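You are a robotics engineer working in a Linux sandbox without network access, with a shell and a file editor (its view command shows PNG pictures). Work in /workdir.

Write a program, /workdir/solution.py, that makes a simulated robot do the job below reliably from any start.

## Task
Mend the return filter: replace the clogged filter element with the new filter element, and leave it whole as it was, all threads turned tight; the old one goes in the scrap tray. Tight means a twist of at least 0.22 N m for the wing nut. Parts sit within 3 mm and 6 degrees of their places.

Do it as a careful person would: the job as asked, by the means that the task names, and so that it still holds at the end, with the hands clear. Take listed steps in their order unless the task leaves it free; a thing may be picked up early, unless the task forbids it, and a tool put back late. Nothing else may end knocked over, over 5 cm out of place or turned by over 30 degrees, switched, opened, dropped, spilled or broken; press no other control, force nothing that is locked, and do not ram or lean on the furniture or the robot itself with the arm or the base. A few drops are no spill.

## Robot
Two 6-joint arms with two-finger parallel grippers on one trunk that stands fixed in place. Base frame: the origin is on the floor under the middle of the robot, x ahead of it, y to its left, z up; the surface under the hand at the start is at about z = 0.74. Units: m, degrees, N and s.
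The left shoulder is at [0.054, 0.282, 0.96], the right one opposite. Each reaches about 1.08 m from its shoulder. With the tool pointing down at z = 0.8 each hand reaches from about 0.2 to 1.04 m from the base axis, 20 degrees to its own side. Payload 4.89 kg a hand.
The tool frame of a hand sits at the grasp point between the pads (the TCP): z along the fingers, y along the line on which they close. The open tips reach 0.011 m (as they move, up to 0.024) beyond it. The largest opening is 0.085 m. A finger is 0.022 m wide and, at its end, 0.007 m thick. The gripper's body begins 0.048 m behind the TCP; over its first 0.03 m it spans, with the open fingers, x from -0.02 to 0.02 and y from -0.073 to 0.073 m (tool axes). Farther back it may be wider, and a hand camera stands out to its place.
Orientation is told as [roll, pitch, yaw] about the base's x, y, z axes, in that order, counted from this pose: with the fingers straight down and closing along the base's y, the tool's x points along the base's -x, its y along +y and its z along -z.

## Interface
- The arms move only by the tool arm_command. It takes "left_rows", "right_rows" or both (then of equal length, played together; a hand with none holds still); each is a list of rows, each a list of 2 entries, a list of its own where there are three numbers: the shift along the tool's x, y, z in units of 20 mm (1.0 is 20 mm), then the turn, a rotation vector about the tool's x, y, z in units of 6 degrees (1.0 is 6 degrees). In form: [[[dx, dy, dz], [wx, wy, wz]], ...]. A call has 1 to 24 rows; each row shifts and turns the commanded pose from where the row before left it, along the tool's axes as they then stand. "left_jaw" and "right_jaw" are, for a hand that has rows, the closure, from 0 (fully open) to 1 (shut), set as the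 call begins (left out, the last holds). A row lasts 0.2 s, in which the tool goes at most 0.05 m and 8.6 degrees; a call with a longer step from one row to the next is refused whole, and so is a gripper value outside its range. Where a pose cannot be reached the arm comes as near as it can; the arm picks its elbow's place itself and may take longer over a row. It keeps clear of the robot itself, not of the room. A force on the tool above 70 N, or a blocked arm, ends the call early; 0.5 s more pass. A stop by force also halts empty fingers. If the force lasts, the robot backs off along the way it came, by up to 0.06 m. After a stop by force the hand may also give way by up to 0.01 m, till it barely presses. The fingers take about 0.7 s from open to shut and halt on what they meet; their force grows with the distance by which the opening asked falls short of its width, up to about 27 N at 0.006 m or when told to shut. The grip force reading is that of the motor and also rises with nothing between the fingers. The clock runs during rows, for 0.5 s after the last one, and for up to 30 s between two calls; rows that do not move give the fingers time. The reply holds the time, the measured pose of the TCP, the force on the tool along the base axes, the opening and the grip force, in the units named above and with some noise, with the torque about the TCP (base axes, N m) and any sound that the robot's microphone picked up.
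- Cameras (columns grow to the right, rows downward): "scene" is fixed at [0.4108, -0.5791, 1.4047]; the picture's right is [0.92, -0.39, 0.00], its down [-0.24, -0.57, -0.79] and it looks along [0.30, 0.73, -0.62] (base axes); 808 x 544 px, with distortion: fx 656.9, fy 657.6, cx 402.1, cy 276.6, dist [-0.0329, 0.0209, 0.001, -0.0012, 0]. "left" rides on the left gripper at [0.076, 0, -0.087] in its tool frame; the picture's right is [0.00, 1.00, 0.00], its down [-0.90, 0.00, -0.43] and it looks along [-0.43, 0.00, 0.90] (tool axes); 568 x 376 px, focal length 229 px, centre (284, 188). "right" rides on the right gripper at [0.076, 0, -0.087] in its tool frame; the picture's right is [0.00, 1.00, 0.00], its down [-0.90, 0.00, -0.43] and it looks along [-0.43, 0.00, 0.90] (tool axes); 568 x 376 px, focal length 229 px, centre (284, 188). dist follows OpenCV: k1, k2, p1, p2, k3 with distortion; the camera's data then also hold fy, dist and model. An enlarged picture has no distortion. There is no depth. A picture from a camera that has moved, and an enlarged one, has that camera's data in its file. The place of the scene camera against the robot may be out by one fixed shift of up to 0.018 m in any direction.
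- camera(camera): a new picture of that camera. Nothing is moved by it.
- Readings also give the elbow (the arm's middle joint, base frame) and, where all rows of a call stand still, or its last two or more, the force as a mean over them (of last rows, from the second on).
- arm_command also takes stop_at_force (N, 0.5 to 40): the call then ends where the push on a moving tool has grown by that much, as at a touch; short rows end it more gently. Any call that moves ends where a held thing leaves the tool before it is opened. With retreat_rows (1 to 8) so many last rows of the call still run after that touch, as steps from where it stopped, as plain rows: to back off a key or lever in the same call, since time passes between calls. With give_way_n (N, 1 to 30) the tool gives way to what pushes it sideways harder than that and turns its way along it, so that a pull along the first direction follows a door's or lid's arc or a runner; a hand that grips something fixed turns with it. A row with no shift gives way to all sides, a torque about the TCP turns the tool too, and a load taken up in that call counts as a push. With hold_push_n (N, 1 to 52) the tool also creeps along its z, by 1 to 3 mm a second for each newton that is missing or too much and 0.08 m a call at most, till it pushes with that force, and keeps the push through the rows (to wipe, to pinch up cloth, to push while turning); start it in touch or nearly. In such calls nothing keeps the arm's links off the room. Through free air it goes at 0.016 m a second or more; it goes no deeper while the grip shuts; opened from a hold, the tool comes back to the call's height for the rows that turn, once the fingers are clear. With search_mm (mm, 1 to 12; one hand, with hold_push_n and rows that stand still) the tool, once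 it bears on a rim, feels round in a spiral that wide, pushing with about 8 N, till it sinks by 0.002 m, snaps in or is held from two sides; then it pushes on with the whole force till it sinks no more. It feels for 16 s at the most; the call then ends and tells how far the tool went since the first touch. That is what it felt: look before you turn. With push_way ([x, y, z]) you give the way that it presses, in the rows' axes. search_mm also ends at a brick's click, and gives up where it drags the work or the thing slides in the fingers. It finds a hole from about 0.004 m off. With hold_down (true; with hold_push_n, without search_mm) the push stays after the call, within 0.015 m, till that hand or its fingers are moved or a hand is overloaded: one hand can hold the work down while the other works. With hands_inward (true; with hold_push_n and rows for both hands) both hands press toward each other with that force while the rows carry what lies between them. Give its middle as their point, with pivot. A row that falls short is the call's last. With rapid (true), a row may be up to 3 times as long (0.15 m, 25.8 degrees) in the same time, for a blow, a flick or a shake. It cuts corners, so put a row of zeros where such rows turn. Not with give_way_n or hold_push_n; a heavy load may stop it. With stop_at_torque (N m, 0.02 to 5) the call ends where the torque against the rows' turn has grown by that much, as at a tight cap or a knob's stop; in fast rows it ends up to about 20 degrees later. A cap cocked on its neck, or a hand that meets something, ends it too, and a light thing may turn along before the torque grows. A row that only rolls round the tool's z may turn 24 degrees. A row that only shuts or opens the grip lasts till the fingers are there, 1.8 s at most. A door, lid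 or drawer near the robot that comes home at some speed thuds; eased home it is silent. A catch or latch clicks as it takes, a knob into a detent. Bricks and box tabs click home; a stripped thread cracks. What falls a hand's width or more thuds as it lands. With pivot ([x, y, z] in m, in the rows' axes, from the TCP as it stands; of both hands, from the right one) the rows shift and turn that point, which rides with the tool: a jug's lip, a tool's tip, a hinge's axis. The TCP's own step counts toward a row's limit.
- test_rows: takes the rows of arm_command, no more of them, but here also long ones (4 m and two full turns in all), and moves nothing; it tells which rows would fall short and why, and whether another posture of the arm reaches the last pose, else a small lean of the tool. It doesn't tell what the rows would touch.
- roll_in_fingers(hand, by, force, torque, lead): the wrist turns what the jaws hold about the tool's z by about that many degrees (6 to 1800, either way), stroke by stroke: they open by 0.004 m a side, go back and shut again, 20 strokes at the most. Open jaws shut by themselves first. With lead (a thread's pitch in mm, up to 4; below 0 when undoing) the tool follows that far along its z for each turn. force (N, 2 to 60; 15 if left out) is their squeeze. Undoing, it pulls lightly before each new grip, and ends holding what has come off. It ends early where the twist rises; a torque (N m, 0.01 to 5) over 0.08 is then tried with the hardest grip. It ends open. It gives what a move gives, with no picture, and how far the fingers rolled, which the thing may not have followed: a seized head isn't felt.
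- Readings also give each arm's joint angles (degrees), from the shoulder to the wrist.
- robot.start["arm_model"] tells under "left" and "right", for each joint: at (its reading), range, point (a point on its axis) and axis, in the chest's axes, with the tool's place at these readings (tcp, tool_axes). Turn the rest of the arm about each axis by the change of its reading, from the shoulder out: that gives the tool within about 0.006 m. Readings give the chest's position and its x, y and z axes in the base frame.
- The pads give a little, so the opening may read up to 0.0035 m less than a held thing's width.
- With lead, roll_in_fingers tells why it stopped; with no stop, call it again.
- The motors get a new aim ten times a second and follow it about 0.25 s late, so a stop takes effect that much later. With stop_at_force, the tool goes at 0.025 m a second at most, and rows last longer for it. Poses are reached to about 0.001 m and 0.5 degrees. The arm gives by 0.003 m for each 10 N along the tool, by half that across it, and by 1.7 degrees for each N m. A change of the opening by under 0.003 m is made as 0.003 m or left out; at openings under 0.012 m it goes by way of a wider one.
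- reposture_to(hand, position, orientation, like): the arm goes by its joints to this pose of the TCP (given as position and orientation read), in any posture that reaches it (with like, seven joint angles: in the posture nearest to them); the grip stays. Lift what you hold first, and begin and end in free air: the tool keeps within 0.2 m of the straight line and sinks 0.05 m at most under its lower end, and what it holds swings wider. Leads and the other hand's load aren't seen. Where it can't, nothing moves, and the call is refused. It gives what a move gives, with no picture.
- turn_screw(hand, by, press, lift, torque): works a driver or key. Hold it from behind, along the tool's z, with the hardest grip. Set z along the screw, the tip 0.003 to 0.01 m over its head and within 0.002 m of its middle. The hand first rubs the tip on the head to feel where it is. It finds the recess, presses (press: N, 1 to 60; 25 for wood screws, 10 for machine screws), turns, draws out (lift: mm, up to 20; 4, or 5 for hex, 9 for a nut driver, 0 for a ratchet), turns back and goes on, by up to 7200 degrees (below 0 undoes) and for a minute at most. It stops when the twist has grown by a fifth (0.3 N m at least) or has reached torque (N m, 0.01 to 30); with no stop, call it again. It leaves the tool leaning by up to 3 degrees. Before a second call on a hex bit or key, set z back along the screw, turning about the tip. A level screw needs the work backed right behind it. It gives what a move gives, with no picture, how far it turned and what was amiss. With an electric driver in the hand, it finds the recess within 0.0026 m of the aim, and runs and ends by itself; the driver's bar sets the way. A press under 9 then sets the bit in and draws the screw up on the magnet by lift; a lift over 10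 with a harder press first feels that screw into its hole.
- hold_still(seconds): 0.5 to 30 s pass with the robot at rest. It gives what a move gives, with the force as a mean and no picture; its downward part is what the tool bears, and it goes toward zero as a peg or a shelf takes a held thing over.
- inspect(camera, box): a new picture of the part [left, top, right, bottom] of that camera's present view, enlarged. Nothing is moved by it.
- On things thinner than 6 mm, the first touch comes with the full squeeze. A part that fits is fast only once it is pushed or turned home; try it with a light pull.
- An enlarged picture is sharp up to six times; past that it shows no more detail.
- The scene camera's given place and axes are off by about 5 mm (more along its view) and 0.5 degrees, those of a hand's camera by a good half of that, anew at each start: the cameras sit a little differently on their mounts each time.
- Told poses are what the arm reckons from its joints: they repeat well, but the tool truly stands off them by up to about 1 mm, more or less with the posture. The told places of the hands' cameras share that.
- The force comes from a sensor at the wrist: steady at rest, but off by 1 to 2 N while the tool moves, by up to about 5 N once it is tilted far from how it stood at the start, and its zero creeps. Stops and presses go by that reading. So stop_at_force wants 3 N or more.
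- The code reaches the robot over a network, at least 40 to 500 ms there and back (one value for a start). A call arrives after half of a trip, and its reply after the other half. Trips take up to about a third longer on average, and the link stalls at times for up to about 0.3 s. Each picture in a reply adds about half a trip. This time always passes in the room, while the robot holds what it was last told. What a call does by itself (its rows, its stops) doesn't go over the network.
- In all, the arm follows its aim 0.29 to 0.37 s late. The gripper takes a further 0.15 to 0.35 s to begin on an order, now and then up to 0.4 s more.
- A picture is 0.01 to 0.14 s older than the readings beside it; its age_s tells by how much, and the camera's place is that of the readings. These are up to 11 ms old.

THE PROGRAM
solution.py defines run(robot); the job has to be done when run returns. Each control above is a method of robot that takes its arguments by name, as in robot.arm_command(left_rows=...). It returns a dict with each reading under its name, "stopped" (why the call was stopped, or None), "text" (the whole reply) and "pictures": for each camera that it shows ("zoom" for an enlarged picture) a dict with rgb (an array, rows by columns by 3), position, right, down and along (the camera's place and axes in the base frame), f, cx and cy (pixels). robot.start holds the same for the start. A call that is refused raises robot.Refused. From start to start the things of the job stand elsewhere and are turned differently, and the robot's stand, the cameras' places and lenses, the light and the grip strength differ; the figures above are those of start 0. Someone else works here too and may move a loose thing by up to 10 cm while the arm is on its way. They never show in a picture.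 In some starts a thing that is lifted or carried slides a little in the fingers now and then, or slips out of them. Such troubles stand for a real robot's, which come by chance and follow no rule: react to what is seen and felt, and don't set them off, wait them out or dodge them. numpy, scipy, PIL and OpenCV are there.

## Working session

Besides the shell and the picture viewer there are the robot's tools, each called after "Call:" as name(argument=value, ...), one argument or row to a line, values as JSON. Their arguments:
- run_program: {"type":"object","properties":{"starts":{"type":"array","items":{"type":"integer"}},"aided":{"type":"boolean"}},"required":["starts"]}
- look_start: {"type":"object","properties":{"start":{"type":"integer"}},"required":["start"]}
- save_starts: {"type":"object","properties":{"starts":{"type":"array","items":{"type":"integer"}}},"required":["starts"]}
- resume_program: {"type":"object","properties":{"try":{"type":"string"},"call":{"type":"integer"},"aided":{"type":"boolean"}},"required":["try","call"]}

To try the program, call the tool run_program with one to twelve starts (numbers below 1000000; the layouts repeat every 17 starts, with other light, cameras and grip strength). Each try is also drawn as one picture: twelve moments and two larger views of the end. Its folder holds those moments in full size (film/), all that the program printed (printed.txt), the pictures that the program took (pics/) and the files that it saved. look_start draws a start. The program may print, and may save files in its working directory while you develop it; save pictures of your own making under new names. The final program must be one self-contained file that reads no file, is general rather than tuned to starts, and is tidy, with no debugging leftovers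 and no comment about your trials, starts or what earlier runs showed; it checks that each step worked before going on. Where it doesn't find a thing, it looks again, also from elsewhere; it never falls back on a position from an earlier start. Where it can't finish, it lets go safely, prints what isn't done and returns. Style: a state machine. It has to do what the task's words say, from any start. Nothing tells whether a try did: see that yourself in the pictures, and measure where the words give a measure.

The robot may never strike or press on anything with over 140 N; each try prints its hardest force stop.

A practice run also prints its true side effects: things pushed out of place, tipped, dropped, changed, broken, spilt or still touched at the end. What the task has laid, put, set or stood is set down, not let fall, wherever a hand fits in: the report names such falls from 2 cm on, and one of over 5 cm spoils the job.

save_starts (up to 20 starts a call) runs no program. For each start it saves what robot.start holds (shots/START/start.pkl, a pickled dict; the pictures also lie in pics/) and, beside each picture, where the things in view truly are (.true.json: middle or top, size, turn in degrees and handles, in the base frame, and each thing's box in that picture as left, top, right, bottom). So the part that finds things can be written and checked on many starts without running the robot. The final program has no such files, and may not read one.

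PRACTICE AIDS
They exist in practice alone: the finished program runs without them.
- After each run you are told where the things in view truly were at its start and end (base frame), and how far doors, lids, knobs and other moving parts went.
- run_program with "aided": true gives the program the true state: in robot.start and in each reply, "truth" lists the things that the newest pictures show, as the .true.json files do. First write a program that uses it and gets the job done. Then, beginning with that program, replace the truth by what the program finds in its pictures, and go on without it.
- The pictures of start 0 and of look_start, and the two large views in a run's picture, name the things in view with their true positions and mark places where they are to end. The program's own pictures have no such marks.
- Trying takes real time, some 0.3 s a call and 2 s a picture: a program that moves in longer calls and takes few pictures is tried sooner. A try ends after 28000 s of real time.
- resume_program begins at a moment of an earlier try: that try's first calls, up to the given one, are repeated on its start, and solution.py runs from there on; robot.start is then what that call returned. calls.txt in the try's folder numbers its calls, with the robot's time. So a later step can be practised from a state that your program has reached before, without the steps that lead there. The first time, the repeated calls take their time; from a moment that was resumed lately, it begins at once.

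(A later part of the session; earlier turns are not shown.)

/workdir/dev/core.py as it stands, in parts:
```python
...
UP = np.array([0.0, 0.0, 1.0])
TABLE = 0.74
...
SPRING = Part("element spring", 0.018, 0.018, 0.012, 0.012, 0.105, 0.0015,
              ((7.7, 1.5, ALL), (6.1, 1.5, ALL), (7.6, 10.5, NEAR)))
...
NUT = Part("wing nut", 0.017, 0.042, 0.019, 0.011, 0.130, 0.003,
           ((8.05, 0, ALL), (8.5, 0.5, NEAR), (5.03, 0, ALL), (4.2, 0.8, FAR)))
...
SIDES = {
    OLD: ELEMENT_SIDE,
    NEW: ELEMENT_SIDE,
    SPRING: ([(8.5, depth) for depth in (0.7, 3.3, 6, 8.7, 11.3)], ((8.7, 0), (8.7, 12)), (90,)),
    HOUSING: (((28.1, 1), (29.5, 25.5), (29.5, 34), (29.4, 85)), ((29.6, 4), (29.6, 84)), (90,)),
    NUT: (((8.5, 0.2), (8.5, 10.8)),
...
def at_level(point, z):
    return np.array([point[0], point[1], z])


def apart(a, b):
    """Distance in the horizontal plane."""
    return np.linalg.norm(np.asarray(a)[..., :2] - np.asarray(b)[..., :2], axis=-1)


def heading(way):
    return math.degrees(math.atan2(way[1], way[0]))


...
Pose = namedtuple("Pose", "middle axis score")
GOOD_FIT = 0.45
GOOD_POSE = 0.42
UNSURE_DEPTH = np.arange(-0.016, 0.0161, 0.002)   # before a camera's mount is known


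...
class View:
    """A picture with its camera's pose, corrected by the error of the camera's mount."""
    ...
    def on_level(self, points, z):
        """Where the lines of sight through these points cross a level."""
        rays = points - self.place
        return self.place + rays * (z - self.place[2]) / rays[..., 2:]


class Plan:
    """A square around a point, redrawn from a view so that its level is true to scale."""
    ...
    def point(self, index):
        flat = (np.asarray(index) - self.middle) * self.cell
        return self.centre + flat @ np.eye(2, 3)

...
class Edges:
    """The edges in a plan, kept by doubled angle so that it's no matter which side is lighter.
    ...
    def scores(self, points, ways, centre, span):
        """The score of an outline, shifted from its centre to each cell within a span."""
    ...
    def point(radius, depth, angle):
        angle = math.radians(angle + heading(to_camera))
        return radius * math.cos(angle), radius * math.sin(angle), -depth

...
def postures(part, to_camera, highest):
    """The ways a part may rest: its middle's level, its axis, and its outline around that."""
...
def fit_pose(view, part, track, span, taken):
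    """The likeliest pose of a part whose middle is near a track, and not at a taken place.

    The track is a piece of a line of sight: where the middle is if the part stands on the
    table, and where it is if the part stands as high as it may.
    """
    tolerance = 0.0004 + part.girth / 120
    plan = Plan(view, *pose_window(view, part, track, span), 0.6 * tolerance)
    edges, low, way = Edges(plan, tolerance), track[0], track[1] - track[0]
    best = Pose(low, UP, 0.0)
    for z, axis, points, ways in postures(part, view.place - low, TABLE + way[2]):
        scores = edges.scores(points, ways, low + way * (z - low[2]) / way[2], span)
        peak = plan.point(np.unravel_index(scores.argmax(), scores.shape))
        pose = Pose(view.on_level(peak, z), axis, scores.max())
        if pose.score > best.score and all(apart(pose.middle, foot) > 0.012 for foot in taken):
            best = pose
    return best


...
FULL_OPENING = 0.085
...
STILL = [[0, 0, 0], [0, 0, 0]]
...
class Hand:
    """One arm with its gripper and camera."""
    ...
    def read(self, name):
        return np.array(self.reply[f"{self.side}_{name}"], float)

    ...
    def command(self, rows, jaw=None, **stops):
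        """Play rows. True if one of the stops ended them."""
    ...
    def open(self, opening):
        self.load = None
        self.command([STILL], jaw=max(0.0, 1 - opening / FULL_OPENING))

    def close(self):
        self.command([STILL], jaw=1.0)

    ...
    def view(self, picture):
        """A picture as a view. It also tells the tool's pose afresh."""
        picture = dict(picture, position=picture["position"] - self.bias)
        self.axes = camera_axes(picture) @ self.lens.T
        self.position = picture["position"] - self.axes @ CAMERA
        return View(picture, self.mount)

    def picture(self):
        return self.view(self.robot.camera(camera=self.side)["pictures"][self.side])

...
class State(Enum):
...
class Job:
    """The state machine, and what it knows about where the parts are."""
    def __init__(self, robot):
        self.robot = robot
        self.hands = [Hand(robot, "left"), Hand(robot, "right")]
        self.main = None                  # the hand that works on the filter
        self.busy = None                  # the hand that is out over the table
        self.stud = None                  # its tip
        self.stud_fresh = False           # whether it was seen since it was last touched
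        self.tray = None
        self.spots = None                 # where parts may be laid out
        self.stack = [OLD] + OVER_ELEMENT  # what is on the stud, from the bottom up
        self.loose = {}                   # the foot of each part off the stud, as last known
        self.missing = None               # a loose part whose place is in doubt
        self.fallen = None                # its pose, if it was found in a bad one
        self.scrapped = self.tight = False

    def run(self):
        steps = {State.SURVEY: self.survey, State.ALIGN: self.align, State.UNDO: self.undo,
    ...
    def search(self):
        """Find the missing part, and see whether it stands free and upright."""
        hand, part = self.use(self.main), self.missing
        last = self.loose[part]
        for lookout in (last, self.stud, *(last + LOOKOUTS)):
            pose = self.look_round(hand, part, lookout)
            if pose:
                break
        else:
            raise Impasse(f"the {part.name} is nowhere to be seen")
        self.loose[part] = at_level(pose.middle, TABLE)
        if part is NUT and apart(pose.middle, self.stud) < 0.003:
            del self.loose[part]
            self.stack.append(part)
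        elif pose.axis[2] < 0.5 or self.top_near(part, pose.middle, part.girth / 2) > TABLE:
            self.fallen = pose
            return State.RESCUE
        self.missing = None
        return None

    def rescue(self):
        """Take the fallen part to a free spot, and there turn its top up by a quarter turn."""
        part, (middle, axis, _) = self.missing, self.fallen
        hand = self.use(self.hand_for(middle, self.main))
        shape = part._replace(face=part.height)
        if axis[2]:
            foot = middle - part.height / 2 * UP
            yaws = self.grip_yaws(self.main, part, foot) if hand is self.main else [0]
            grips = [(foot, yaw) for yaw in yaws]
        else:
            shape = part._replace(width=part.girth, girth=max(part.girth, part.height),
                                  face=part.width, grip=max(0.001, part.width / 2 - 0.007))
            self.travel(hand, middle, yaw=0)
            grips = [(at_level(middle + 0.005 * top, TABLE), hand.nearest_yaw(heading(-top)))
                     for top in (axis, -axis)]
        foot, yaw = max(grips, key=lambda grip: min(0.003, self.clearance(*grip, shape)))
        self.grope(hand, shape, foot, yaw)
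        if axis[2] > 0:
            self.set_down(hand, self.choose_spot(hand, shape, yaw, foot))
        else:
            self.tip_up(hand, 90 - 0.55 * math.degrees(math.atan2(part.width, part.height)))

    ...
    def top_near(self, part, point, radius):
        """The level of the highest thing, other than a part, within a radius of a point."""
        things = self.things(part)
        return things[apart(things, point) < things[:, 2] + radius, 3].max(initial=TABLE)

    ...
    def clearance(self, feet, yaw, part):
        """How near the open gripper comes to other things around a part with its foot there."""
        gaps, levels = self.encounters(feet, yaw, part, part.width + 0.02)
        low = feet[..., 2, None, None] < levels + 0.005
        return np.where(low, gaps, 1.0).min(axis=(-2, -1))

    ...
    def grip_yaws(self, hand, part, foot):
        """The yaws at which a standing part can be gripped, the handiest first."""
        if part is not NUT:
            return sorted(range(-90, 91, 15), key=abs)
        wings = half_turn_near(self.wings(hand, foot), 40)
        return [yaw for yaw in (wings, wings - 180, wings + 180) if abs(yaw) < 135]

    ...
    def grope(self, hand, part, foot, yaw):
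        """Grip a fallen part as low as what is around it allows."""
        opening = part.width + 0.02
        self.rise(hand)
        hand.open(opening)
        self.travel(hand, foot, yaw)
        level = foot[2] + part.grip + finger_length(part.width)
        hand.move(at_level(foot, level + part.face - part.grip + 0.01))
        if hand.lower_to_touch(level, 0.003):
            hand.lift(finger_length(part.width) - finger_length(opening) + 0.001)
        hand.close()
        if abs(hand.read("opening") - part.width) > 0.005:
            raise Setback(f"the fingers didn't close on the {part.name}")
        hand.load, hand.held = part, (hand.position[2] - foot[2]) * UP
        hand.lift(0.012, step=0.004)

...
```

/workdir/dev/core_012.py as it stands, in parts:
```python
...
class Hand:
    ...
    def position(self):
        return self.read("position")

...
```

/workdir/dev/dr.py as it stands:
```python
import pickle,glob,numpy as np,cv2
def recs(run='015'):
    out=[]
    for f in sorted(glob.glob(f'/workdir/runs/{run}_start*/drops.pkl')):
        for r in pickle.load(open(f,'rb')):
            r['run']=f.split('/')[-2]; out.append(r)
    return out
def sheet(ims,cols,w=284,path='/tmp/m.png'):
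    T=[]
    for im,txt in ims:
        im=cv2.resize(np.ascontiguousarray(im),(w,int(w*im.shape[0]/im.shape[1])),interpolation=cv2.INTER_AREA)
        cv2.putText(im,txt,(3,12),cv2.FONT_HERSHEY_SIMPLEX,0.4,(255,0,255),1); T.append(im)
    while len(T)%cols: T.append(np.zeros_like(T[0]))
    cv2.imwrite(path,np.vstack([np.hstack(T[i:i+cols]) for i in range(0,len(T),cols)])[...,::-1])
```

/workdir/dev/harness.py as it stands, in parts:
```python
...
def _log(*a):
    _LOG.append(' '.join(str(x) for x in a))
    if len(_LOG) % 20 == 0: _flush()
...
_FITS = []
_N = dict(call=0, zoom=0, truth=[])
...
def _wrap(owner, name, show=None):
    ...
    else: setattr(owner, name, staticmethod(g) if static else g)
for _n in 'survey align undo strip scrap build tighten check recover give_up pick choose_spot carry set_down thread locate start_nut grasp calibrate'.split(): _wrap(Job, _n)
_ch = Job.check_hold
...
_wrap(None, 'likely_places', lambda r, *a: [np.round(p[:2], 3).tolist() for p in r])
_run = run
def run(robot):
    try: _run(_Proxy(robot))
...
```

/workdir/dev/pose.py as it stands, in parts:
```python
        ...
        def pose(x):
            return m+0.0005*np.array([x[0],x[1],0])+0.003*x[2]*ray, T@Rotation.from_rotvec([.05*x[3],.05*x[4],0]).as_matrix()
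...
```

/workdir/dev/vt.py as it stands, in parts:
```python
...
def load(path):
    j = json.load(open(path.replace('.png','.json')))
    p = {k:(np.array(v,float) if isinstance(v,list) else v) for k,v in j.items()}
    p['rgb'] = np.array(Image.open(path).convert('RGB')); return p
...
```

View /tmp/m.png

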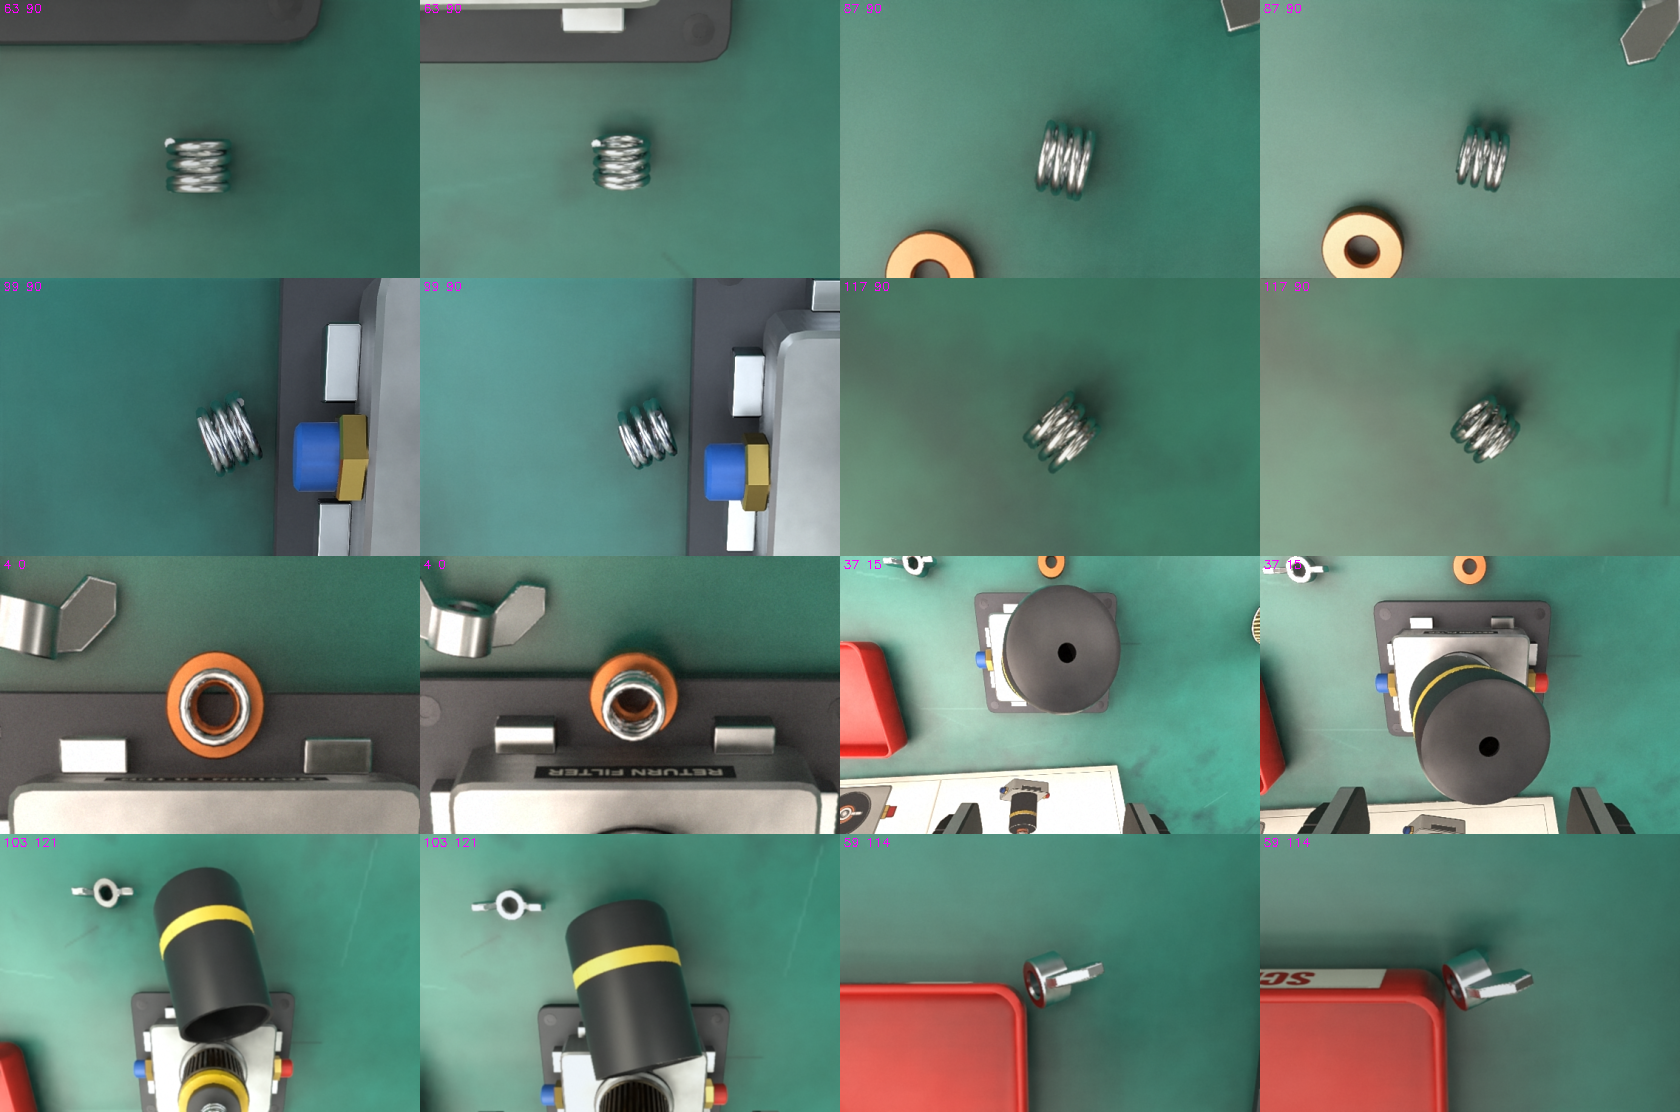

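```bash
cd /workdir && cat > /tmp/ts.py <<'E'
import sys; sys.path.insert(0,'/workdir/dev')
from dr import *
import core
from core import *
R=recs()
def best(v,c,span=.006):
    part=SPRING; tol=0.0004+part.girth/120; low=at_level(c,TABLE+.006)
    plan=Plan(v,low,span+.02,.6*tol); E=Edges(plan,tol); b=(0,)
    for z,axis,P,W in postures(part,v.place-low,TABLE):
        if axis[2]>.5: continue
        s=E.scores(P,W,at_level(low,z),span)
        if s.max()>b[0]: b=(s.max(),axis,v.on_level(plan.point(np.unravel_index(s.argmax(),s.shape)),z))
    return b
for name,side in dict(
 cur=core.SIDES[SPRING],
 noflank=([(8.5,d) for d in (.7,3.3,6,8.7,11.3)],((8.7,5),(8.7,7)),(90,)),
 eight=([(7.8,d+e) for d in (1.5,4.5,7.5,10.5) for e in (-.8,.8)],((8.3,1),(8.3,11)),(90,)),
 eight7=([(7,d+e) for d in (1.5,4.5,7.5,10.5) for e in (-.8,.8)],((8,1),(8,11)),(90,)),
 eight7n=([(7,d+e) for d in (1.5,4.5,7.5,10.5) for e in (-.8,.8)],((8,5),(8,7)),(90,)),
 five7=([(7,d) for d in (.5,3,6,9,11.5)],((8,1),(8,11)),(90,)),
 ).items():
    core.SIDES[SPRING]=side; s=f'{name:8}'
    for i in (63,87,99,117):
        t=R[i]['truth']
        for p in R[i]['pics']:
            if p['kind']=='close':
                b=best(View(p['picture'],p['mount']),np.array(t['centre']))
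                s+=f" {b[0]:.2f}({(heading(b[1])-t['yaw'])%180-90:.0f},{1000*apart(b[2],t['centre']):.1f})"
    print(s)
E
python3 /tmp/ts.py
```

```text
cur      0.48(0,0.9) 0.45(-5,0.5) 0.42(4,0.5) 0.55(4,0.6) 0.49(-3,0.4) 0.56(2,1.9) 0.58(-1,0.4) 0.43(9,3.2)
noflank  0.52(0,0.9) 0.46(0,0.4) 0.44(4,0.5) 0.65(4,0.3) 0.56(-3,3.1) 0.63(-8,2.2) 0.62(-1,0.4) 0.50(9,3.5)
eight    0.55(0,0.9) 0.51(0,0.8) 0.48(4,0.4) 0.57(4,0.5) 0.56(-3,0.1) 0.63(-3,0.2) 0.54(4,0.7) 0.45(4,2.2)
eight7   0.55(0,0.4) 0.57(5,1.0) 0.52(4,0.5) 0.58(9,0.7) 0.65(-3,0.1) 0.69(2,0.2) 0.56(-1,1.2) 0.50(4,1.8)
eight7n  0.59(0,1.5) 0.58(10,2.2) 0.54(4,0.8) 0.65(9,0.7) 0.67(-3,0.1) 0.74(-3,0.7) 0.59(-1,1.5) 0.54(9,2.0)
five7    0.55(0,0.9) 0.58(5,0.6) 0.54(-1,0.1) 0.60(4,0.4) 0.68(2,0.3) 0.70(2,0.4) 0.64(-1,1.2) 0.57(9,2.2)
```

```bash
cd /workdir && python3 - <<'E'
p='/workdir/dev/core.py'
s=open(p).read()
def rep(a,b):
    global s
    assert s.count(a)==1,(s.count(a),a)
    s=s.replace(a,b)
rep('''    SPRING: ([(8.5, depth) for depth in (0.7, 3.3, 6, 8.7, 11.3)], ((8.7, 0), (8.7, 12)), (90,)),
''','''    SPRING: (((7, 0.5), (7, 3), (7, 6), (7, 9), (7, 11.5)), ((8, 1), (8, 11)), (90,)),
''')
rep('''        pose = Pose(view.on_level(peak, z), axis, scores.max())
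''','''        pose = Pose(view.on_level(peak, z), axis, scores.max() * (FACE_WEIGHT if axis[2] else 1))
''')
rep('''GOOD_POSE = 0.42
''','''GOOD_POSE = 0.42
FACE_WEIGHT = 0.7                                 # a face shows more clearly than a side
''')
rep('''        self.loose[part] = at_level(pose.middle, TABLE)
        if part is NUT and apart(pose.middle, self.stud) < 0.003:
            del self.loose[part]
            self.stack.append(part)
        elif pose.axis[2] < 0.5 or self.top_near(part, pose.middle, part.girth / 2) > TABLE:
            self.fallen = pose
            return State.RESCUE
        self.missing = None
        return None
''','''        self.loose[part] = at_level(pose.middle, TABLE)
        over_seat = pose.middle[2] - part.height / 2 - TABLE - part.seat
        if apart(pose.middle, self.stud) < 0.003 and (part is NUT or abs(over_seat) < 0.008):
            del self.loose[part]
            self.stack.append(part)
            self.missing = None
            return None if part is NUT else State.STRIP
        if pose.axis[2] < 0.5 or self.top_near(part, pose.middle, part.girth / 2) > TABLE:
            self.fallen = pose
            return State.RESCUE
        self.missing = None
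        return None
''')
rep('''            foot = middle - part.height / 2 * UP
            yaws = self.grip_yaws(self.main, part, foot) if hand is self.main else [0]
            grips = [(foot, yaw) for yaw in yaws]
''','''            foot = middle - part.height / 2 * UP
            yaws = self.grip_yaws(self.main, part, foot) if hand is self.main else [0]
            grips = [(at_level(foot, max(TABLE, foot[2] - 0.006)), yaw) for yaw in yaws]
''')
rep('''        foot, yaw = max(grips, key=lambda grip: min(0.003, self.clearance(*grip, shape)))
        self.grope(hand, shape, foot, yaw)
''','''        grips.sort(key=lambda grip: -min(0.003, self.clearance(*grip, shape)))
        foot, yaw = grips[3 * self.misses % len(grips)]
        self.misses += 1
        self.grope(hand, shape, foot, yaw)
        self.misses = 0
''')
rep('''        self.scrapped = self.tight = False

''','''        self.misses = 0                   # how often the fingers have missed it in that pose
        self.scrapped = self.tight = False

''')
rep('''level + part.face - part.grip + 0.01))''','''level + part.face - part.grip + 0.015))''')
rep('''        hand.load, hand.held = part, (hand.position[2] - foot[2]) * UP
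''','''        hand.load, hand.held = part, (hand.position[2] - foot[2]) * UP
''')
open(p,'w').write(s)

p='/workdir/dev/harness.py'
s=open(p).read()
rep("calibrate'.split()","calibrate search rescue grope tip_up look_round'.split()")
rep("_run = run\n",'''_fp = fit_pose
def fit_pose(view, part, track, span, taken):
    t0 = _time.process_time(); f = _fp(view, part, track, span, taken)
    tr = [t for t in _N['truth'] if t['name'] == part.name and t.get('centre') is not None]
    tr = tr[0] if tr else None
    _log(f"      POSE {part.name[-7:]} z{view.picture.get('n')} span={span} score={f.score:.2f} m={f.middle} ax={np.round(f.axis,2)} {_time.process_time()-t0:.1f}s", f"T e={np.round((f.middle-tr['centre'])*1000).astype(int)} tilt {tr.get('tilt')} yaw {tr.get('yaw')}" if tr else '')
    _FITS.append(dict(n=view.picture.get('n'), name='pose', part=part.name, place=view.place, axes=view.axes, track=track, span=span, taken=taken, fit=tuple(f), truth=tr))
    return f
_wrap(None, 'odd_places', lambda r, *a: [np.round(p[:2], 3).tolist() for p in r])
_run = run
''')
open(p,'w').write(s)
E
cat > dev/drop.py <<'E'


# ======== drop experiment (practice only) ========
import random as _rnd
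_D = dict(armed=None, n=0)
_DROP = dict(p=0.22, most=3, parts=None)
_mv = Hand.move
def _move(h, target, *a, **k):
    if h.load and _D['armed'] is not None and not k.get('stop_at_force'):
        L = np.linalg.norm(target - h.aim)
        if _D['armed'] > L:
            _D['armed'] -= L
        else:
            way = (target - h.aim) / max(L, 1e-6)
            mid = h.aim + way * _D['armed']; rest = L - _D['armed']
            _D['armed'] = None; _D['n'] += 1
            _mv(h, mid)
            part = h.load; h.load = None
            _log('!! DROP', part.name, h.position + h.hold)
            cmd = h.command
            h.command = lambda rows, jaw=None, **s: cmd(rows, jaw=1 - (part.width + 0.0015) / FULL_OPENING, **s)
            try: _mv(h, mid + way * min(rest, 0.07), step=0.02)
            except Setback as e: _log('dropmove', e)
            finally: del h.command
            h.command([STILL] * 3)
            h.load = part
            h.close()
            return False
    return _mv(h, target, *a, **k)
Hand.move = _move
_carry = Job.carry
def _c(job, hand, place):
    if not _D.get('seeded'): _D['seeded'] = True; _rnd.seed(int(1e7 * job.stud[0]))
    p = _DROP['parts'].get(hand.load.name[-6:], 0) if _DROP['parts'] else _DROP['p']
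    if _D['n'] < _DROP['most'] and not job.missing and _rnd.random() < p:
        here = hand.aim + hand.hold
        _D['armed'] = _rnd.uniform(0.05, 1) * (apart(here, place) + abs(here[2] - place[2]) * 0.7 + 0.02)
    try: _carry(job, hand, place)
    finally: _D['armed'] = None
Job.carry = _c
_DROP['parts'] = {'lement': 0.45, 'spring': 0.35, 'ousing': 0.45, 'ng nut': 0.35, 's disc': 0.1, 't ring': 0.1, 'collar': 0.1}
E
cat dev/core.py dev/harness.py dev/drop.py > solution.py && python3 -c "import solution"
```

```text
(no output)
```

Call:
run_program(
  starts=[0,1,2,5,7,8,10,16],
  aided=true,
)

```text
start 0: the program ran to its end; ended at 883 s after 599 calls; force stops 0; side effects: none; picture: runs/016_start0/film.png
truly, at the start (base frame, m): new filter element middle [0.828, 0.149, 0.762], turned 99.0 degrees; filter housing middle [0.685, 0.04, 0.82], turned -90.0 degrees; sealing collar middle [0.685, 0.04, 0.866], turned -90.0 degrees; wing nut middle [0.685, 0.04, 0.879], turned -90.0 degrees; filter scrap top [0.725, -0.185, 0.744], turned -90.0 degrees; scrap tray middle [0.725, -0.185, 0.757], turned -90.0 degrees; filter head middle [0.685, 0.04, 0.814], turned -90.0 degrees
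truly, at the end (base frame, m): new filter element middle [0.828, 0.149, 0.762], turned 99.0 degrees; bypass disc middle [0.509, 0.0, 0.744], turned -90.0 degrees; magnet ring middle [0.549, 0.13, 0.744], turned -90.0 degrees; element spring middle [0.57, -0.03, 0.746], turned -90.0 degrees; filter housing middle [0.62, 0.159, 0.783], turned -89.0 degrees; sealing collar middle [0.56, 0.04, 0.743], turned -90.0 degrees; wing nut middle [0.629, -0.079, 0.749], turned 91.0 degrees; clogged filter element middle [0.56, -0.14, 0.762], turned 45.0 degrees; filter scrap top [0.725, -0.185, 0.744], turned -90.0 degrees; scrap tray middle [0.725, -0.185, 0.757], turned -90.0 degrees
STRIP: the filter housing slipped out
SCRAP: the clogged filter element slipped out
RESCUE: the fingers didn't close on the clogged filter element
RESCUE: the fingers didn't close on the clogged filter element
RESCUE: the left arm was stopped in row 1 (left hand): the held thing left the tool; the commanded pose is now the measured one
RESCUE: the fingers didn't close on the clogged filter element
RESCUE: the fingers didn't close on the clogged filter element
RESCUE: the fingers didn't close on the clogged filter element
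RESCUE: the fingers didn't close on the clogged filter element
RESCUE: too much has gone wrong
Not done: the clogged filter element isn't in the scrap tray.
Not done: the new filter element isn't in its place.
Not done: the bypass disc isn't in its place.
Not done: the magnet ring isn't in its place.
Not done: the element spring isn't in its place.
Not done: the filter housing isn't in its place.
Not done: the sealing collar isn't in its place.
Not done: the wing nut isn't in its place.
Not done: the wing nut hasn't been tightened.

start 1: the program ran to its end; ended at 1215 s after 702 calls; force stops 0; side effects: none; picture: runs/016_start1/film.png
truly, at the start (base frame, m): new filter element middle [0.707, 0.223, 0.762], turned -97.0 degrees; filter housing middle [0.835, 0.09, 0.82], turned -90.0 degrees; sealing collar middle [0.835, 0.09, 0.866], turned -90.0 degrees; wing nut middle [0.835, 0.09, 0.879], turned -90.0 degrees; filter scrap top [0.875, -0.135, 0.744], turned -90.0 degrees
truly, at the end (base frame, m): new filter element middle [0.835, 0.09, 0.807], turned -98.0 degrees; bypass disc middle [0.835, 0.09, 0.833], turned -91.0 degrees; magnet ring middle [0.835, 0.091, 0.841], turned -91.0 degrees; element spring middle [0.835, 0.091, 0.851], turned -91.0 degrees; filter housing middle [0.835, 0.09, 0.82], turned -91.0 degrees; sealing collar middle [0.835, 0.09, 0.866], turned -91.0 degrees; wing nut middle [0.835, 0.09, 0.879], turned 79.0 degrees; clogged filter element middle [0.871, -0.132, 0.766], turned -85.0 degrees; filter scrap top [0.875, -0.135, 0.744], turned -90.0 degrees
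STRIP: the element spring slipped out
SCRAP: the clogged filter element slipped out
SCRAP: the clogged filter element slipped out
RESCUE: the clogged filter element didn't come to stand
The filter is mended, and the clogged element is in the scrap tray.

start 2: the program ran to its end; ended at 1087 s after 684 calls; force stops 0; side effects: none; picture: runs/016_start2/film.png
truly, at the start (base frame, m): new filter element middle [0.833, 0.162, 0.762], turned -88.0 degrees; filter housing middle [0.835, 0.04, 0.82], turned -90.0 degrees; sealing collar middle [0.835, 0.04, 0.866], turned -90.0 degrees; wing nut middle [0.835, 0.04, 0.879], turned -90.0 degrees; filter scrap top [0.875, -0.185, 0.744], turned -90.0 degrees
truly, at the end (base frame, m): new filter element middle [0.835, 0.04, 0.807], turned -88.0 degrees; bypass disc middle [0.835, 0.039, 0.833], turned -94.0 degrees; magnet ring middle [0.835, 0.039, 0.841], turned -91.0 degrees; element spring middle [0.836, 0.04, 0.851], turned -92.0 degrees; filter housing middle [0.612, 0.039, 0.782], turned -51.0 degrees; sealing collar middle [0.709, 0.039, 0.743], turned -90.0 degrees; wing nut middle [0.73, -0.05, 0.749], turned 90.0 degrees; clogged filter element middle [0.869, -0.183, 0.766], turned -91.0 degrees; filter scrap top [0.875, -0.185, 0.744], turned -90.0 degrees
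STRIP: the filter housing slipped out
STRIP: the bypass disc slipped out
BUILD: the filter housing slipped out
RESCUE: row 1 steps farther than a row can; nothing moved
RECOVER: row 1 steps farther than a row can; nothing moved
RESCUE: row 1 steps farther than a row can; nothing moved
RECOVER: row 1 steps farther than a row can; nothing moved
RESCUE: row 1 steps farther than a row can; nothing moved
RECOVER: row 1 steps farther than a row can; nothing moved
RESCUE: row 1 steps farther than a row can; nothing moved
RECOVER: row 1 steps farther than a row can; nothing moved
RESCUE: row 1 steps farther than a row can; nothing moved
RECOVER: row 1 steps farther than a row can; nothing moved
RESCUE: row 1 steps farther than a row can; nothing moved
RECOVER: row 1 steps farther than a row can; nothing moved
RECOVER: too much has gone wrong
Not done: the filter housing isn't in its place.
Not done: the sealing collar isn't in its place.
Not done: the wing nut isn't in its place.
Not done: the wing nut hasn't been tightened.

start 5: the program ran to its end; ended at 859 s after 644 calls; force stops 0; side effects: none; picture: runs/016_start5/film.png
truly, at the start (base frame, m): new filter element middle [0.646, 0.044, 0.762], turned 147.0 degrees; filter housing middle [0.735, -0.01, 0.82], turned -90.0 degrees; sealing collar middle [0.735, -0.01, 0.866], turned -90.0 degrees; wing nut middle [0.735, -0.01, 0.879], turned -90.0 degrees; filter scrap top [0.775, -0.235, 0.744], turned -90.0 degrees; scrap tray middle [0.775, -0.235, 0.757], turned -90.0 degrees; filter head middle [0.735, -0.01, 0.814], turned -90.0 degrees
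truly, at the end (base frame, m): new filter element middle [0.735, -0.011, 0.807], turned 147.0 degrees; filter housing middle [0.735, -0.01, 0.82], turned -91.0 degrees; sealing collar middle [0.735, -0.01, 0.866], turned -91.0 degrees; wing nut middle [0.735, -0.01, 0.879], turned 82.0 degrees; clogged filter element middle [0.775, -0.235, 0.766], turned -90.0 degrees; filter scrap top [0.775, -0.235, 0.744], turned -90.0 degrees; scrap tray middle [0.775, -0.235, 0.757], turned -90.0 degrees
UNDO: the wing nut slipped out
STRIP: the element spring slipped out
STRIP: the bypass disc slipped out
BUILD: the filter housing is no longer where it was
The filter is mended, and the clogged element is in the scrap tray.

start 7: the program ran to its end; ended at 1121 s after 625 calls; force stops 0; side effects: none; picture: runs/016_start7/film.png
truly, at the start (base frame, m): new filter element middle [0.864, 0.283, 0.762], turned 127.0 degrees; filter housing middle [0.785, 0.14, 0.82], turned -90.0 degrees; sealing collar middle [0.785, 0.14, 0.866], turned -90.0 degrees; wing nut middle [0.785, 0.14, 0.879], turned -90.0 degrees; filter scrap top [0.825, -0.085, 0.744], turned -90.0 degrees
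truly, at the end (base frame, m): new filter element middle [0.864, 0.283, 0.762], turned 127.0 degrees; bypass disc middle [0.6, 0.14, 0.744], turned -90.0 degrees; magnet ring middle [0.66, 0.02, 0.744], turned -90.0 degrees; element spring middle [0.649, 0.18, 0.746], turned -90.0 degrees; filter housing middle [0.72, 0.26, 0.783], turned -90.0 degrees; sealing collar middle [0.66, 0.1, 0.743], turned -90.0 degrees; wing nut middle [0.731, 0.021, 0.749], turned 91.0 degrees; clogged filter element middle [0.508, -0.045, 0.762], turned -120.0 degrees; filter scrap top [0.841, -0.124, 0.744], turned -105.0 degrees
STRIP: the sealing collar slipped out
RESCUE: the sealing collar didn't come to stand
STRIP: the filter housing slipped out
SCRAP: the clogged filter element slipped out
RESCUE: the clogged filter element slipped out
RESCUE: the fingers didn't close on the clogged filter element
RESCUE: the fingers didn't close on the clogged filter element
RESCUE: the fingers didn't close on the clogged filter element
RESCUE: the fingers didn't close on the clogged filter element
RESCUE: the left arm was stopped in row 1 (left hand): the held thing left the tool; the commanded pose is now the measured one
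RESCUE: the fingers didn't close on the clogged filter element
RESCUE: too much has gone wrong
Not done: the clogged filter element isn't in the scrap tray.
Not done: the new filter element isn't in its place.
Not done: the bypass disc isn't in its place.
Not done: the magnet ring isn't in its place.
Not done: the element spring isn't in its place.
Not done: the filter housing isn't in its place.
Not done: the sealing collar isn't in its place.
Not done: the wing nut isn't in its place.
Not done: the wing nut hasn't been tightened.

start 8: the program ran to its end; ended at 831 s after 615 calls; force stops 0; side effects: none; picture: runs/016_start8/film.png
truly, at the start (base frame, m): new filter element middle [0.868, 0.234, 0.762], turned 154.0 degrees; filter housing middle [0.835, 0.04, 0.82], turned -90.0 degrees; sealing collar middle [0.835, 0.04, 0.866], turned -90.0 degrees; wing nut middle [0.835, 0.04, 0.879], turned -90.0 degrees; filter scrap top [0.875, -0.185, 0.744], turned -90.0 degrees
truly, at the end (base frame, m): new filter element middle [0.879, 0.303, 0.762], turned 61.0 degrees; bypass disc middle [0.629, 0.06, 0.744], turned -90.0 degrees; magnet ring middle [0.66, -0.02, 0.744], turned -90.0 degrees; element spring middle [0.68, 0.1, 0.746], turned -90.0 degrees; filter housing middle [0.73, -0.05, 0.783], turned -90.0 degrees; sealing collar middle [0.71, 0.04, 0.743], turned -90.0 degrees; wing nut middle [0.74, 0.141, 0.749], turned 90.0 degrees; clogged filter element middle [0.869, -0.183, 0.766], turned -90.0 degrees; filter scrap top [0.875, -0.185, 0.744], turned -90.0 degrees
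BUILD: the new filter element slipped out
RESCUE: the fingers didn't close on the new filter element
RESCUE: the fingers didn't close on the new filter element
RESCUE: the left arm was stopped in row 1 (left hand): the held thing left the tool; the commanded pose is now the measured one
RESCUE: the fingers didn't close on the new filter element
RESCUE: the fingers didn't close on the new filter element
RESCUE: the fingers didn't close on the new filter element
RESCUE: the fingers didn't close on the new filter element
RESCUE: the fingers didn't close on the new filter element
RESCUE: too much has gone wrong
Not done: the new filter element isn't in its place.
Not done: the bypass disc isn't in its place.
Not done: the magnet ring isn't in its place.
Not done: the element spring isn't in its place.
Not done: the filter housing isn't in its place.
Not done: the sealing collar isn't in its place.
Not done: the wing nut isn't in its place.
Not done: the wing nut hasn't been tightened.

start 10: the program ran to its end; ended at 722 s after 407 calls; force stops 0; side effects: none; picture: runs/016_start10/film.png
truly, at the start (base frame, m): new filter element middle [0.803, 0.201, 0.762], turned -127.0 degrees; filter housing middle [0.735, -0.06, 0.82], turned -90.0 degrees; sealing collar middle [0.735, -0.06, 0.866], turned -90.0 degrees; wing nut middle [0.735, -0.06, 0.879], turned -90.0 degrees; filter scrap top [0.775, -0.285, 0.744], turned -90.0 degrees; scrap tray middle [0.775, -0.285, 0.757], turned -90.0 degrees; filter head middle [0.735, -0.06, 0.814], turned -90.0 degrees
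truly, at the end (base frame, m): new filter element middle [0.803, 0.201, 0.762], turned -127.0 degrees; bypass disc middle [0.735, -0.06, 0.833], turned -90.0 degrees; magnet ring middle [0.735, -0.06, 0.841], turned -90.0 degrees; element spring middle [0.735, -0.06, 0.851], turned -90.0 degrees; filter housing middle [0.511, 0.13, 0.782], turned 159.0 degrees; sealing collar middle [0.61, -0.061, 0.743], turned -90.0 degrees; wing nut middle [0.679, -0.18, 0.749], turned 89.0 degrees; clogged filter element middle [0.735, -0.06, 0.807], turned -90.0 degrees; filter scrap top [0.775, -0.285, 0.744], turned -90.0 degrees; scrap tray middle [0.775, -0.285, 0.757], turned -90.0 degrees
STRIP: the filter housing slipped out
RESCUE: row 1 steps farther than a row can; nothing moved
RECOVER: row 1 steps farther than a row can; nothing moved
RESCUE: row 1 steps farther than a row can; nothing moved
RECOVER: row 1 steps farther than a row can; nothing moved
RESCUE: row 1 steps farther than a row can; nothing moved
RECOVER: row 1 steps farther than a row can; nothing moved
RESCUE: row 1 steps farther than a row can; nothing moved
RECOVER: row 1 steps farther than a row can; nothing moved
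RESCUE: row 1 steps farther than a row can; nothing moved
RECOVER: row 1 steps farther than a row can; nothing moved
RESCUE: row 1 steps farther than a row can; nothing moved
RECOVER: row 1 steps farther than a row can; nothing moved
RESCUE: row 1 steps farther than a row can; nothing moved
RECOVER: too much has gone wrong
Not done: the clogged filter element isn't in the scrap tray.
Not done: the new filter element isn't in its place.
Not done: the filter housing isn't in its place.
Not done: the sealing collar isn't in its place.
Not done: the wing nut isn't in its place.
Not done: the wing nut hasn't been tightened.

start 16: the program ran to its end; ended at 1339 s after 752 calls; force stops 0; side effects: none; picture: runs/016_start16/film.png
truly, at the start (base frame, m): new filter element middle [0.732, 0.038, 0.762], turned -16.0 degrees; filter housing middle [0.835, -0.06, 0.82], turned -90.0 degrees; sealing collar middle [0.835, -0.06, 0.866], turned -90.0 degrees; wing nut middle [0.835, -0.06, 0.879], turned -90.0 degrees; filter scrap top [0.875, -0.285, 0.744], turned -90.0 degrees; filter head middle [0.835, -0.06, 0.814], turned -90.0 degrees
truly, at the end (base frame, m): new filter element middle [0.836, -0.06, 0.807], turned -16.0 degrees; bypass disc middle [0.836, -0.06, 0.833], turned -90.0 degrees; magnet ring middle [0.836, -0.06, 0.841], turned -85.0 degrees; element spring middle [0.835, -0.06, 0.851], turned -90.0 degrees; filter housing middle [0.634, -0.299, 0.77], turned -41.0 degrees; sealing collar middle [0.709, -0.08, 0.743], turned -90.0 degrees; wing nut middle [0.78, -0.179, 0.749], turned 90.0 degrees; clogged filter element middle [0.876, -0.285, 0.766], turned -90.0 degrees; filter scrap top [0.875, -0.285,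 0.744], turned -90.0 degrees
BUILD: the magnet ring doesn't go down on the stud
BUILD: the filter housing slipped out
RESCUE: the fingers didn't close on the filter housing
RESCUE: the fingers didn't close on the filter housing
RESCUE: the right arm was stopped in row 1 (right hand): the held thing left the tool; the commanded pose is now the measured one
RESCUE: the fingers didn't close on the filter housing
RESCUE: the fingers didn't close on the filter housing
RESCUE: the right arm was stopped in row 1 (right hand): the held thing left the tool; the commanded pose is now the measured one
RESCUE: the fingers didn't close on the filter housing
RESCUE: the fingers didn't close on the filter housing
RESCUE: the right arm was stopped in row 1 (right hand): the held thing left the tool; the commanded pose is now the measured one
RESCUE: too much has gone wrong
Not done: the filter housing isn't in its place.
Not done: the sealing collar isn't in its place.
Not done: the wing nut isn't in its place.
Not done: the wing nut hasn't been tightened.
```

```bash
cd /workdir; n=$(grep -n "DROP" runs/016_start8/log.txt | head -1 | cut -d: -f1); sed -n "$n,+75p" runs/016_start8/log.txt | cut -c1-260
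```

```text
!! DROP new filter element [0.8481 0.1202 0.8639]
290 t=386 l n3 d=[  7.5 -44.8 -37.2] w=[0. 0. 0.] ft_jaw=0.46 p=[0.8409, 0.0749, 0.952] o=[0.1, -0.2, 0.1] F=[-0.4, -0.6, 0.5] Tz=-0.03 op=0.0465 g=0.0  
291 t=388 l n3 d=[0 0 0] w=[0 0 0] p=[0.841, 0.0752, 0.9517] o=[0.0, -0.1, 0.1] F=[-0.4, -0.1, 0.2] Tz=-0.04 op=0.0465 g=0.0  
292 t=389 l n1 d=[0 0 0] w=[0 0 0] ft_jaw=1.00 p=[0.841, 0.0752, 0.9517] o=[0.0, -0.1, 0.1] F=[-0.6, -0.2, 0.1] Tz=-0.03 op=0.0 g=21.2  
!! SETBACK carry the new filter element slipped out
>> recover
293 t=392 l n0 d=0 w=0 econds=2.00 p=[0.841, 0.0752, 0.9517] o=[0.0, -0.1, 0.1] F=[-0.5, 0.0, 0.4] Tz=-0.03 op=0.0 g=21.1  
294 t=393 l n1 d=[0 0 0] w=[0 0 0] ft_jaw=0.24 p=[0.841, 0.0752, 0.9517] o=[0.0, -0.1, 0.1] F=[-0.2, -0.1, -0.1] Tz=-0.03 op=0.0649 g=0.1  
>> search
>> look_round left new filter element
295 t=394 l n3 d=[  0.    0.  -93.1] w=[0. 0. 0.] p=[0.8413, 0.0748, 1.0444] o=[0.0, -0.2, 0.1] F=[-0.5, -0.2, 0.6] Tz=-0.02 op=0.0649 g=0.1  
296 t=396 l n3 d=[-13.2  25.6  -0.3] w=[0. 0. 0.] p=[0.8539, 0.1009, 1.0453] o=[0.0, -0.1, 0.1] F=[0.1, -0.2, 0.0] Tz=-0.01 op=0.0649 g=0.0  
297 camera z53 
      odd_places [[0.743, -0.011], [0.911, 0.188], [0.992, 0.096]]
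298 inspect z54 [247, 99, 414, 209]
      POSE element z54 span=0.05 score=0.68 m=[0.9027 0.1823 0.7623] ax=[0.64 0.77 0.  ] 0.9s T e=[1 0 0] tilt 90 yaw 141.0
299 inspect z55 [50, 0, 339, 191]
      POSE element z55 span=0.05 score=0.34 m=[ 0.7401 -0.0163  0.846 ] ax=[0. 0. 1.] 1.8s T e=[-162 -198   84] tilt 90 yaw 141.0
300 inspect z56 [208, 147, 351, 242]
      POSE element z56 span=0.05 score=0.25 m=[1.0092 0.0976 0.7623] ax=[0. 1. 0.] 1.0s T e=[107 -84   0] tilt 90 yaw 141.0
301 inspect z57 [151, 50, 373, 197]
      POSE element z57 span=0.05 score=0.61 m=[0.8285 0.0442 0.798 ] ax=[0. 0. 1.] 2.5s T e=[ -74 -138   36] tilt 90 yaw 141.0
302 inspect z58 [182, 115, 351, 227]
      POSE element z58 span=0.05 score=0.13 m=[0.9624 0.0563 0.807 ] ax=[0. 0. 1.] 1.5s T e=[  60 -126   45] tilt 90 yaw 141.0
303 inspect z59 [222, 84, 405, 205]
      POSE element z59 span=0.05 score=0.67 m=[0.9038 0.1841 0.7623] ax=[0.64 0.77 0.  ] 1.3s T e=[2 2 0] tilt 90 yaw 141.0
304 inspect z60 [208, 12, 426, 157]
      POSE element z60 span=0.05 score=0.17 m=[0.8113 0.1244 0.7623] ax=[0. 1. 0.] 1.2s T e=[-91 -58   0] tilt 90 yaw 141.0
305 inspect z61 [142, 0, 384, 160]
      POSE element z61 span=0.05 score=0.19 m=[0.8034 0.0827 0.7623] ax=[0. 1. 0.] 1.1s T e=[-99 -99   0] tilt 90 yaw 141.0
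306 inspect z62 [56, 0, 333, 183]
      POSE element z62 span=0.05 score=0.21 m=[0.803  0.0085 0.765 ] ax=[0. 0. 1.] 2.7s T e=[ -99 -174    3] tilt 90 yaw 141.0
307 inspect z63 [88, 76, 323, 232]
      POSE element z63 span=0.05 score=0.15 m=[0.8446 0.0305 0.7623] ax=[-0.71  0.71  0.  ] 4.3s T e=[ -57 -152    0] tilt 90 yaw 141.0
308 t=416 l n1 d=[0.  0.  0.1] w=[0. 0. 0.] p=[0.8539, 0.1008, 1.0454] o=[0.0, -0.1, 0.1] F=[0.0, -0.3, 0.0] Tz=-0.02 op=0.0649 g=0.1  
309 t=418 l n5 d=[-34.8 104.9   0.1] w=[0. 0. 0.] p=[0.888, 0.2057, 1.0458] o=[-0.1, -0.1, 0.0] F=[0.0, -0.8, 0.6] Tz=-0.01 op=0.0649 g=0.1  
310 inspect z64 [215, 101, 322, 172]
      POSE element z64 span=0.012 score=0.72 m=[0.9027 0.1823 0.7623] ax=[0.64 0.77 0.  ] 0.5s T e=[1 0 0] tilt 90 yaw 141.0
311 t=421 l n12 d=[ -7.9 -15.2   0.6] w=[ 0.  0. 90.] p=[0.8841, 0.1871, 1.0443] o=[0.2, 0.1, -90.0] F=[0.4, 0.1, 0.5] Tz=-0.02 op=0.0649 g=0.0  
312 t=423 l n4 d=[  0.   0. 117.] w=[0. 0. 0.] p=[0.8846, 0.1873, 0.9286] o=[0.1, 0.1, -89.9] F=[0.3, -0.8, 0.2] Tz=-0.02 op=0.0649 g=0.1  
313 inspect z65 [236, 112, 358, 193]
      POSE element z65 span=0.0025 score=0.72 m=[0.9022 0.1827 0.7623] ax=[0.64 0.77 0.  ] 0.4s T e=[0 1 0] tilt 90 yaw 141.0
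>> rescue
>> grope left new filter element
314 t=424 l n1 d=[0 0 0] w=[0 0 0] ft_jaw=0.24 p=[0.8848, 0.1872, 0.9285] o=[0.2, 0.1, -89.9] F=[0.1, -0.6, 0.0] Tz=-0.02 op=0.0649 g=0.1  
315 t=427 l n12 d=[-13.8   9.3   0.2] w=[  0.   0. -90.] p=[0.9024, 0.1829, 0.9283] o=[0.2, -0.2, 0.3] F=[-0.1, -0.2, 0.4] Tz=-0.02 op=0.0649 g=0.2  
316 t=429 l n4 d=[  0.1  -0.1 107.1] w=[0.2 0.2 0.3] p=[0.9027, 0.183, 0.8219] o=[0.2, -0.1, -0.3] F=[0.6, -0.1, 0.7] Tz=0.0 op=0.0649 g=0.1  
317 t=432 l n11 d=[ 0.   0.  30.5] w=[0. 0. 0.] _force=4.00 p=[0.9025, 0.1832, 0.7908] o=[-0.2, 0.3, -0.3] F=[0.3, -0.5, 0.8] Tz=-0.02 op=0.0649 g=0.1  
318 t=433 l n1 d=[0 0 0] w=[0 0 0] ft_jaw=1.00 p=[0.9025, 0.1832, 0.7913] o=[-0.2, 0.2, -0.3] F=[0.1, -0.4, 2.6] Tz=-0.02 op=0.058 g=25.9  
!! SETBACK grope the fingers didn't close on the new filter element
>> recover
319 t=436 l n0 d=0 w=0 econds=2.00 p=[0.9025, 0.1832, 0.7913] o=[-0.2, 0.2, -0.3] F=[0.5, -0.7, 3.0] Tz=-0.02 op=0.058 g=26.1  
320 t=437 l n1 d=[0 0 0] w=[0 0 0] ft_jaw=0.14 p=[0.9025, 0.1832, 0.7903] o=[-0.2, 0.2, -0.3] F=[-0.1, -0.7, 0.6] Tz=-0.02 op=0.0729 g=0.1  
321 t=439 l n4 d=[   0.     0.  -137.1] w=[-0.2 -0.2 -0.3] p=[0.9025, 0.1833, 0.9268] o=[-0.2, 0.0, 0.2] F=[0.5, -0.1, -0.1] Tz=-0.03 op=0.0729 g=0.0  
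>> search
>> look_round left new filter element
322 t=440 l n4 d=[  18.3    5.1 -117.8] w=[0. 0. 0.] p=[0.8836, 0.1883, 1.0457] o=[0.1, -0.1, 0.2] F=[-0.2, -0.5, -0.3] Tz=-0.04 op=0.0729 g=0.1  
323 t=442 l n3 d=[-5.1 17.5  0.4] w=[0. 0. 0.] p=[0.8887, 0.2056, 1.0458] o=[0.1, -0.1, 0.2] F=[0.2, -0.3, 0.6] Tz=-0.02 op=0.0729 g=0.0  
324 camera z65 
      odd_places [[0.909, 0.185]]
325 inspect z66 [181, 73, 359, 190]
      POSE element z66 span=0.05 score=0.72 m=[0.9019 0.1842 0.7623] ax=[0.64 0.77 0.  ] 0.9s T e=[1 0 0] tilt 90 yaw 141.0
326 inspect z67 [177, 72, 358, 192]
      POSE element z67 span=0.05 score=0.70 m=[0.9019 0.1841 0.7623] ax=[0.64 0.77 0.  ] 0.9s T e=[1 0 0] tilt 90 yaw 141.0
327 inspect z68 [195, 132, 343, 229]
      POSE element z68 span=0.05 score=0.20 m=[1.0164 0.215  0.762 ] ax=[0. 0. 1.] 0.9s T e=[115  31   0] tilt 90 yaw 141.0
328 inspect z69 [231, 104, 392, 210]
      POSE element z69 span=0.05 score=0.14 m=[0.9567 0.2933 0.7623] ax=[0.09 1.   0.  ] 0.8s T e=[ 56 109   0] tilt 90 yaw 141.0
329 inspect z70 [216, 38, 413, 168]
      POSE element z70 span=0.05 score=0.13 m=[0.8738 0.21   0.7623] ax=[0.77 0.64 0.  ] 0.8s T e=[-27  26   0] tilt 90 yaw 141.0
330 inspect z71 [155, 0, 377, 146]
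      POSE element z71 span=0.05 score=0.15 m=[0.8116 0.1339 0.7623] ax=[0. 1. 0.] 0.9s T e=[-89 -50   0] tilt 90 yaw 141.0
331 inspect z72 [70, 21, 329, 192]
      POSE element z72 span=0.05 score=0.25 m=[0.8304 0.083  0.855 ] ax=[0. 0. 1.] 2.9s T e=[ -71 -101   93] tilt 90 yaw 141.0
332 inspect z73 [133, 102, 310, 219]
      POSE element z73 span=0.05 score=0.16 m=[0.9927 0.1028 0.777 ] ax=[0. 0. 1.] 1.1s T e=[ 92 -81  15] tilt 90 yaw 141.0
```

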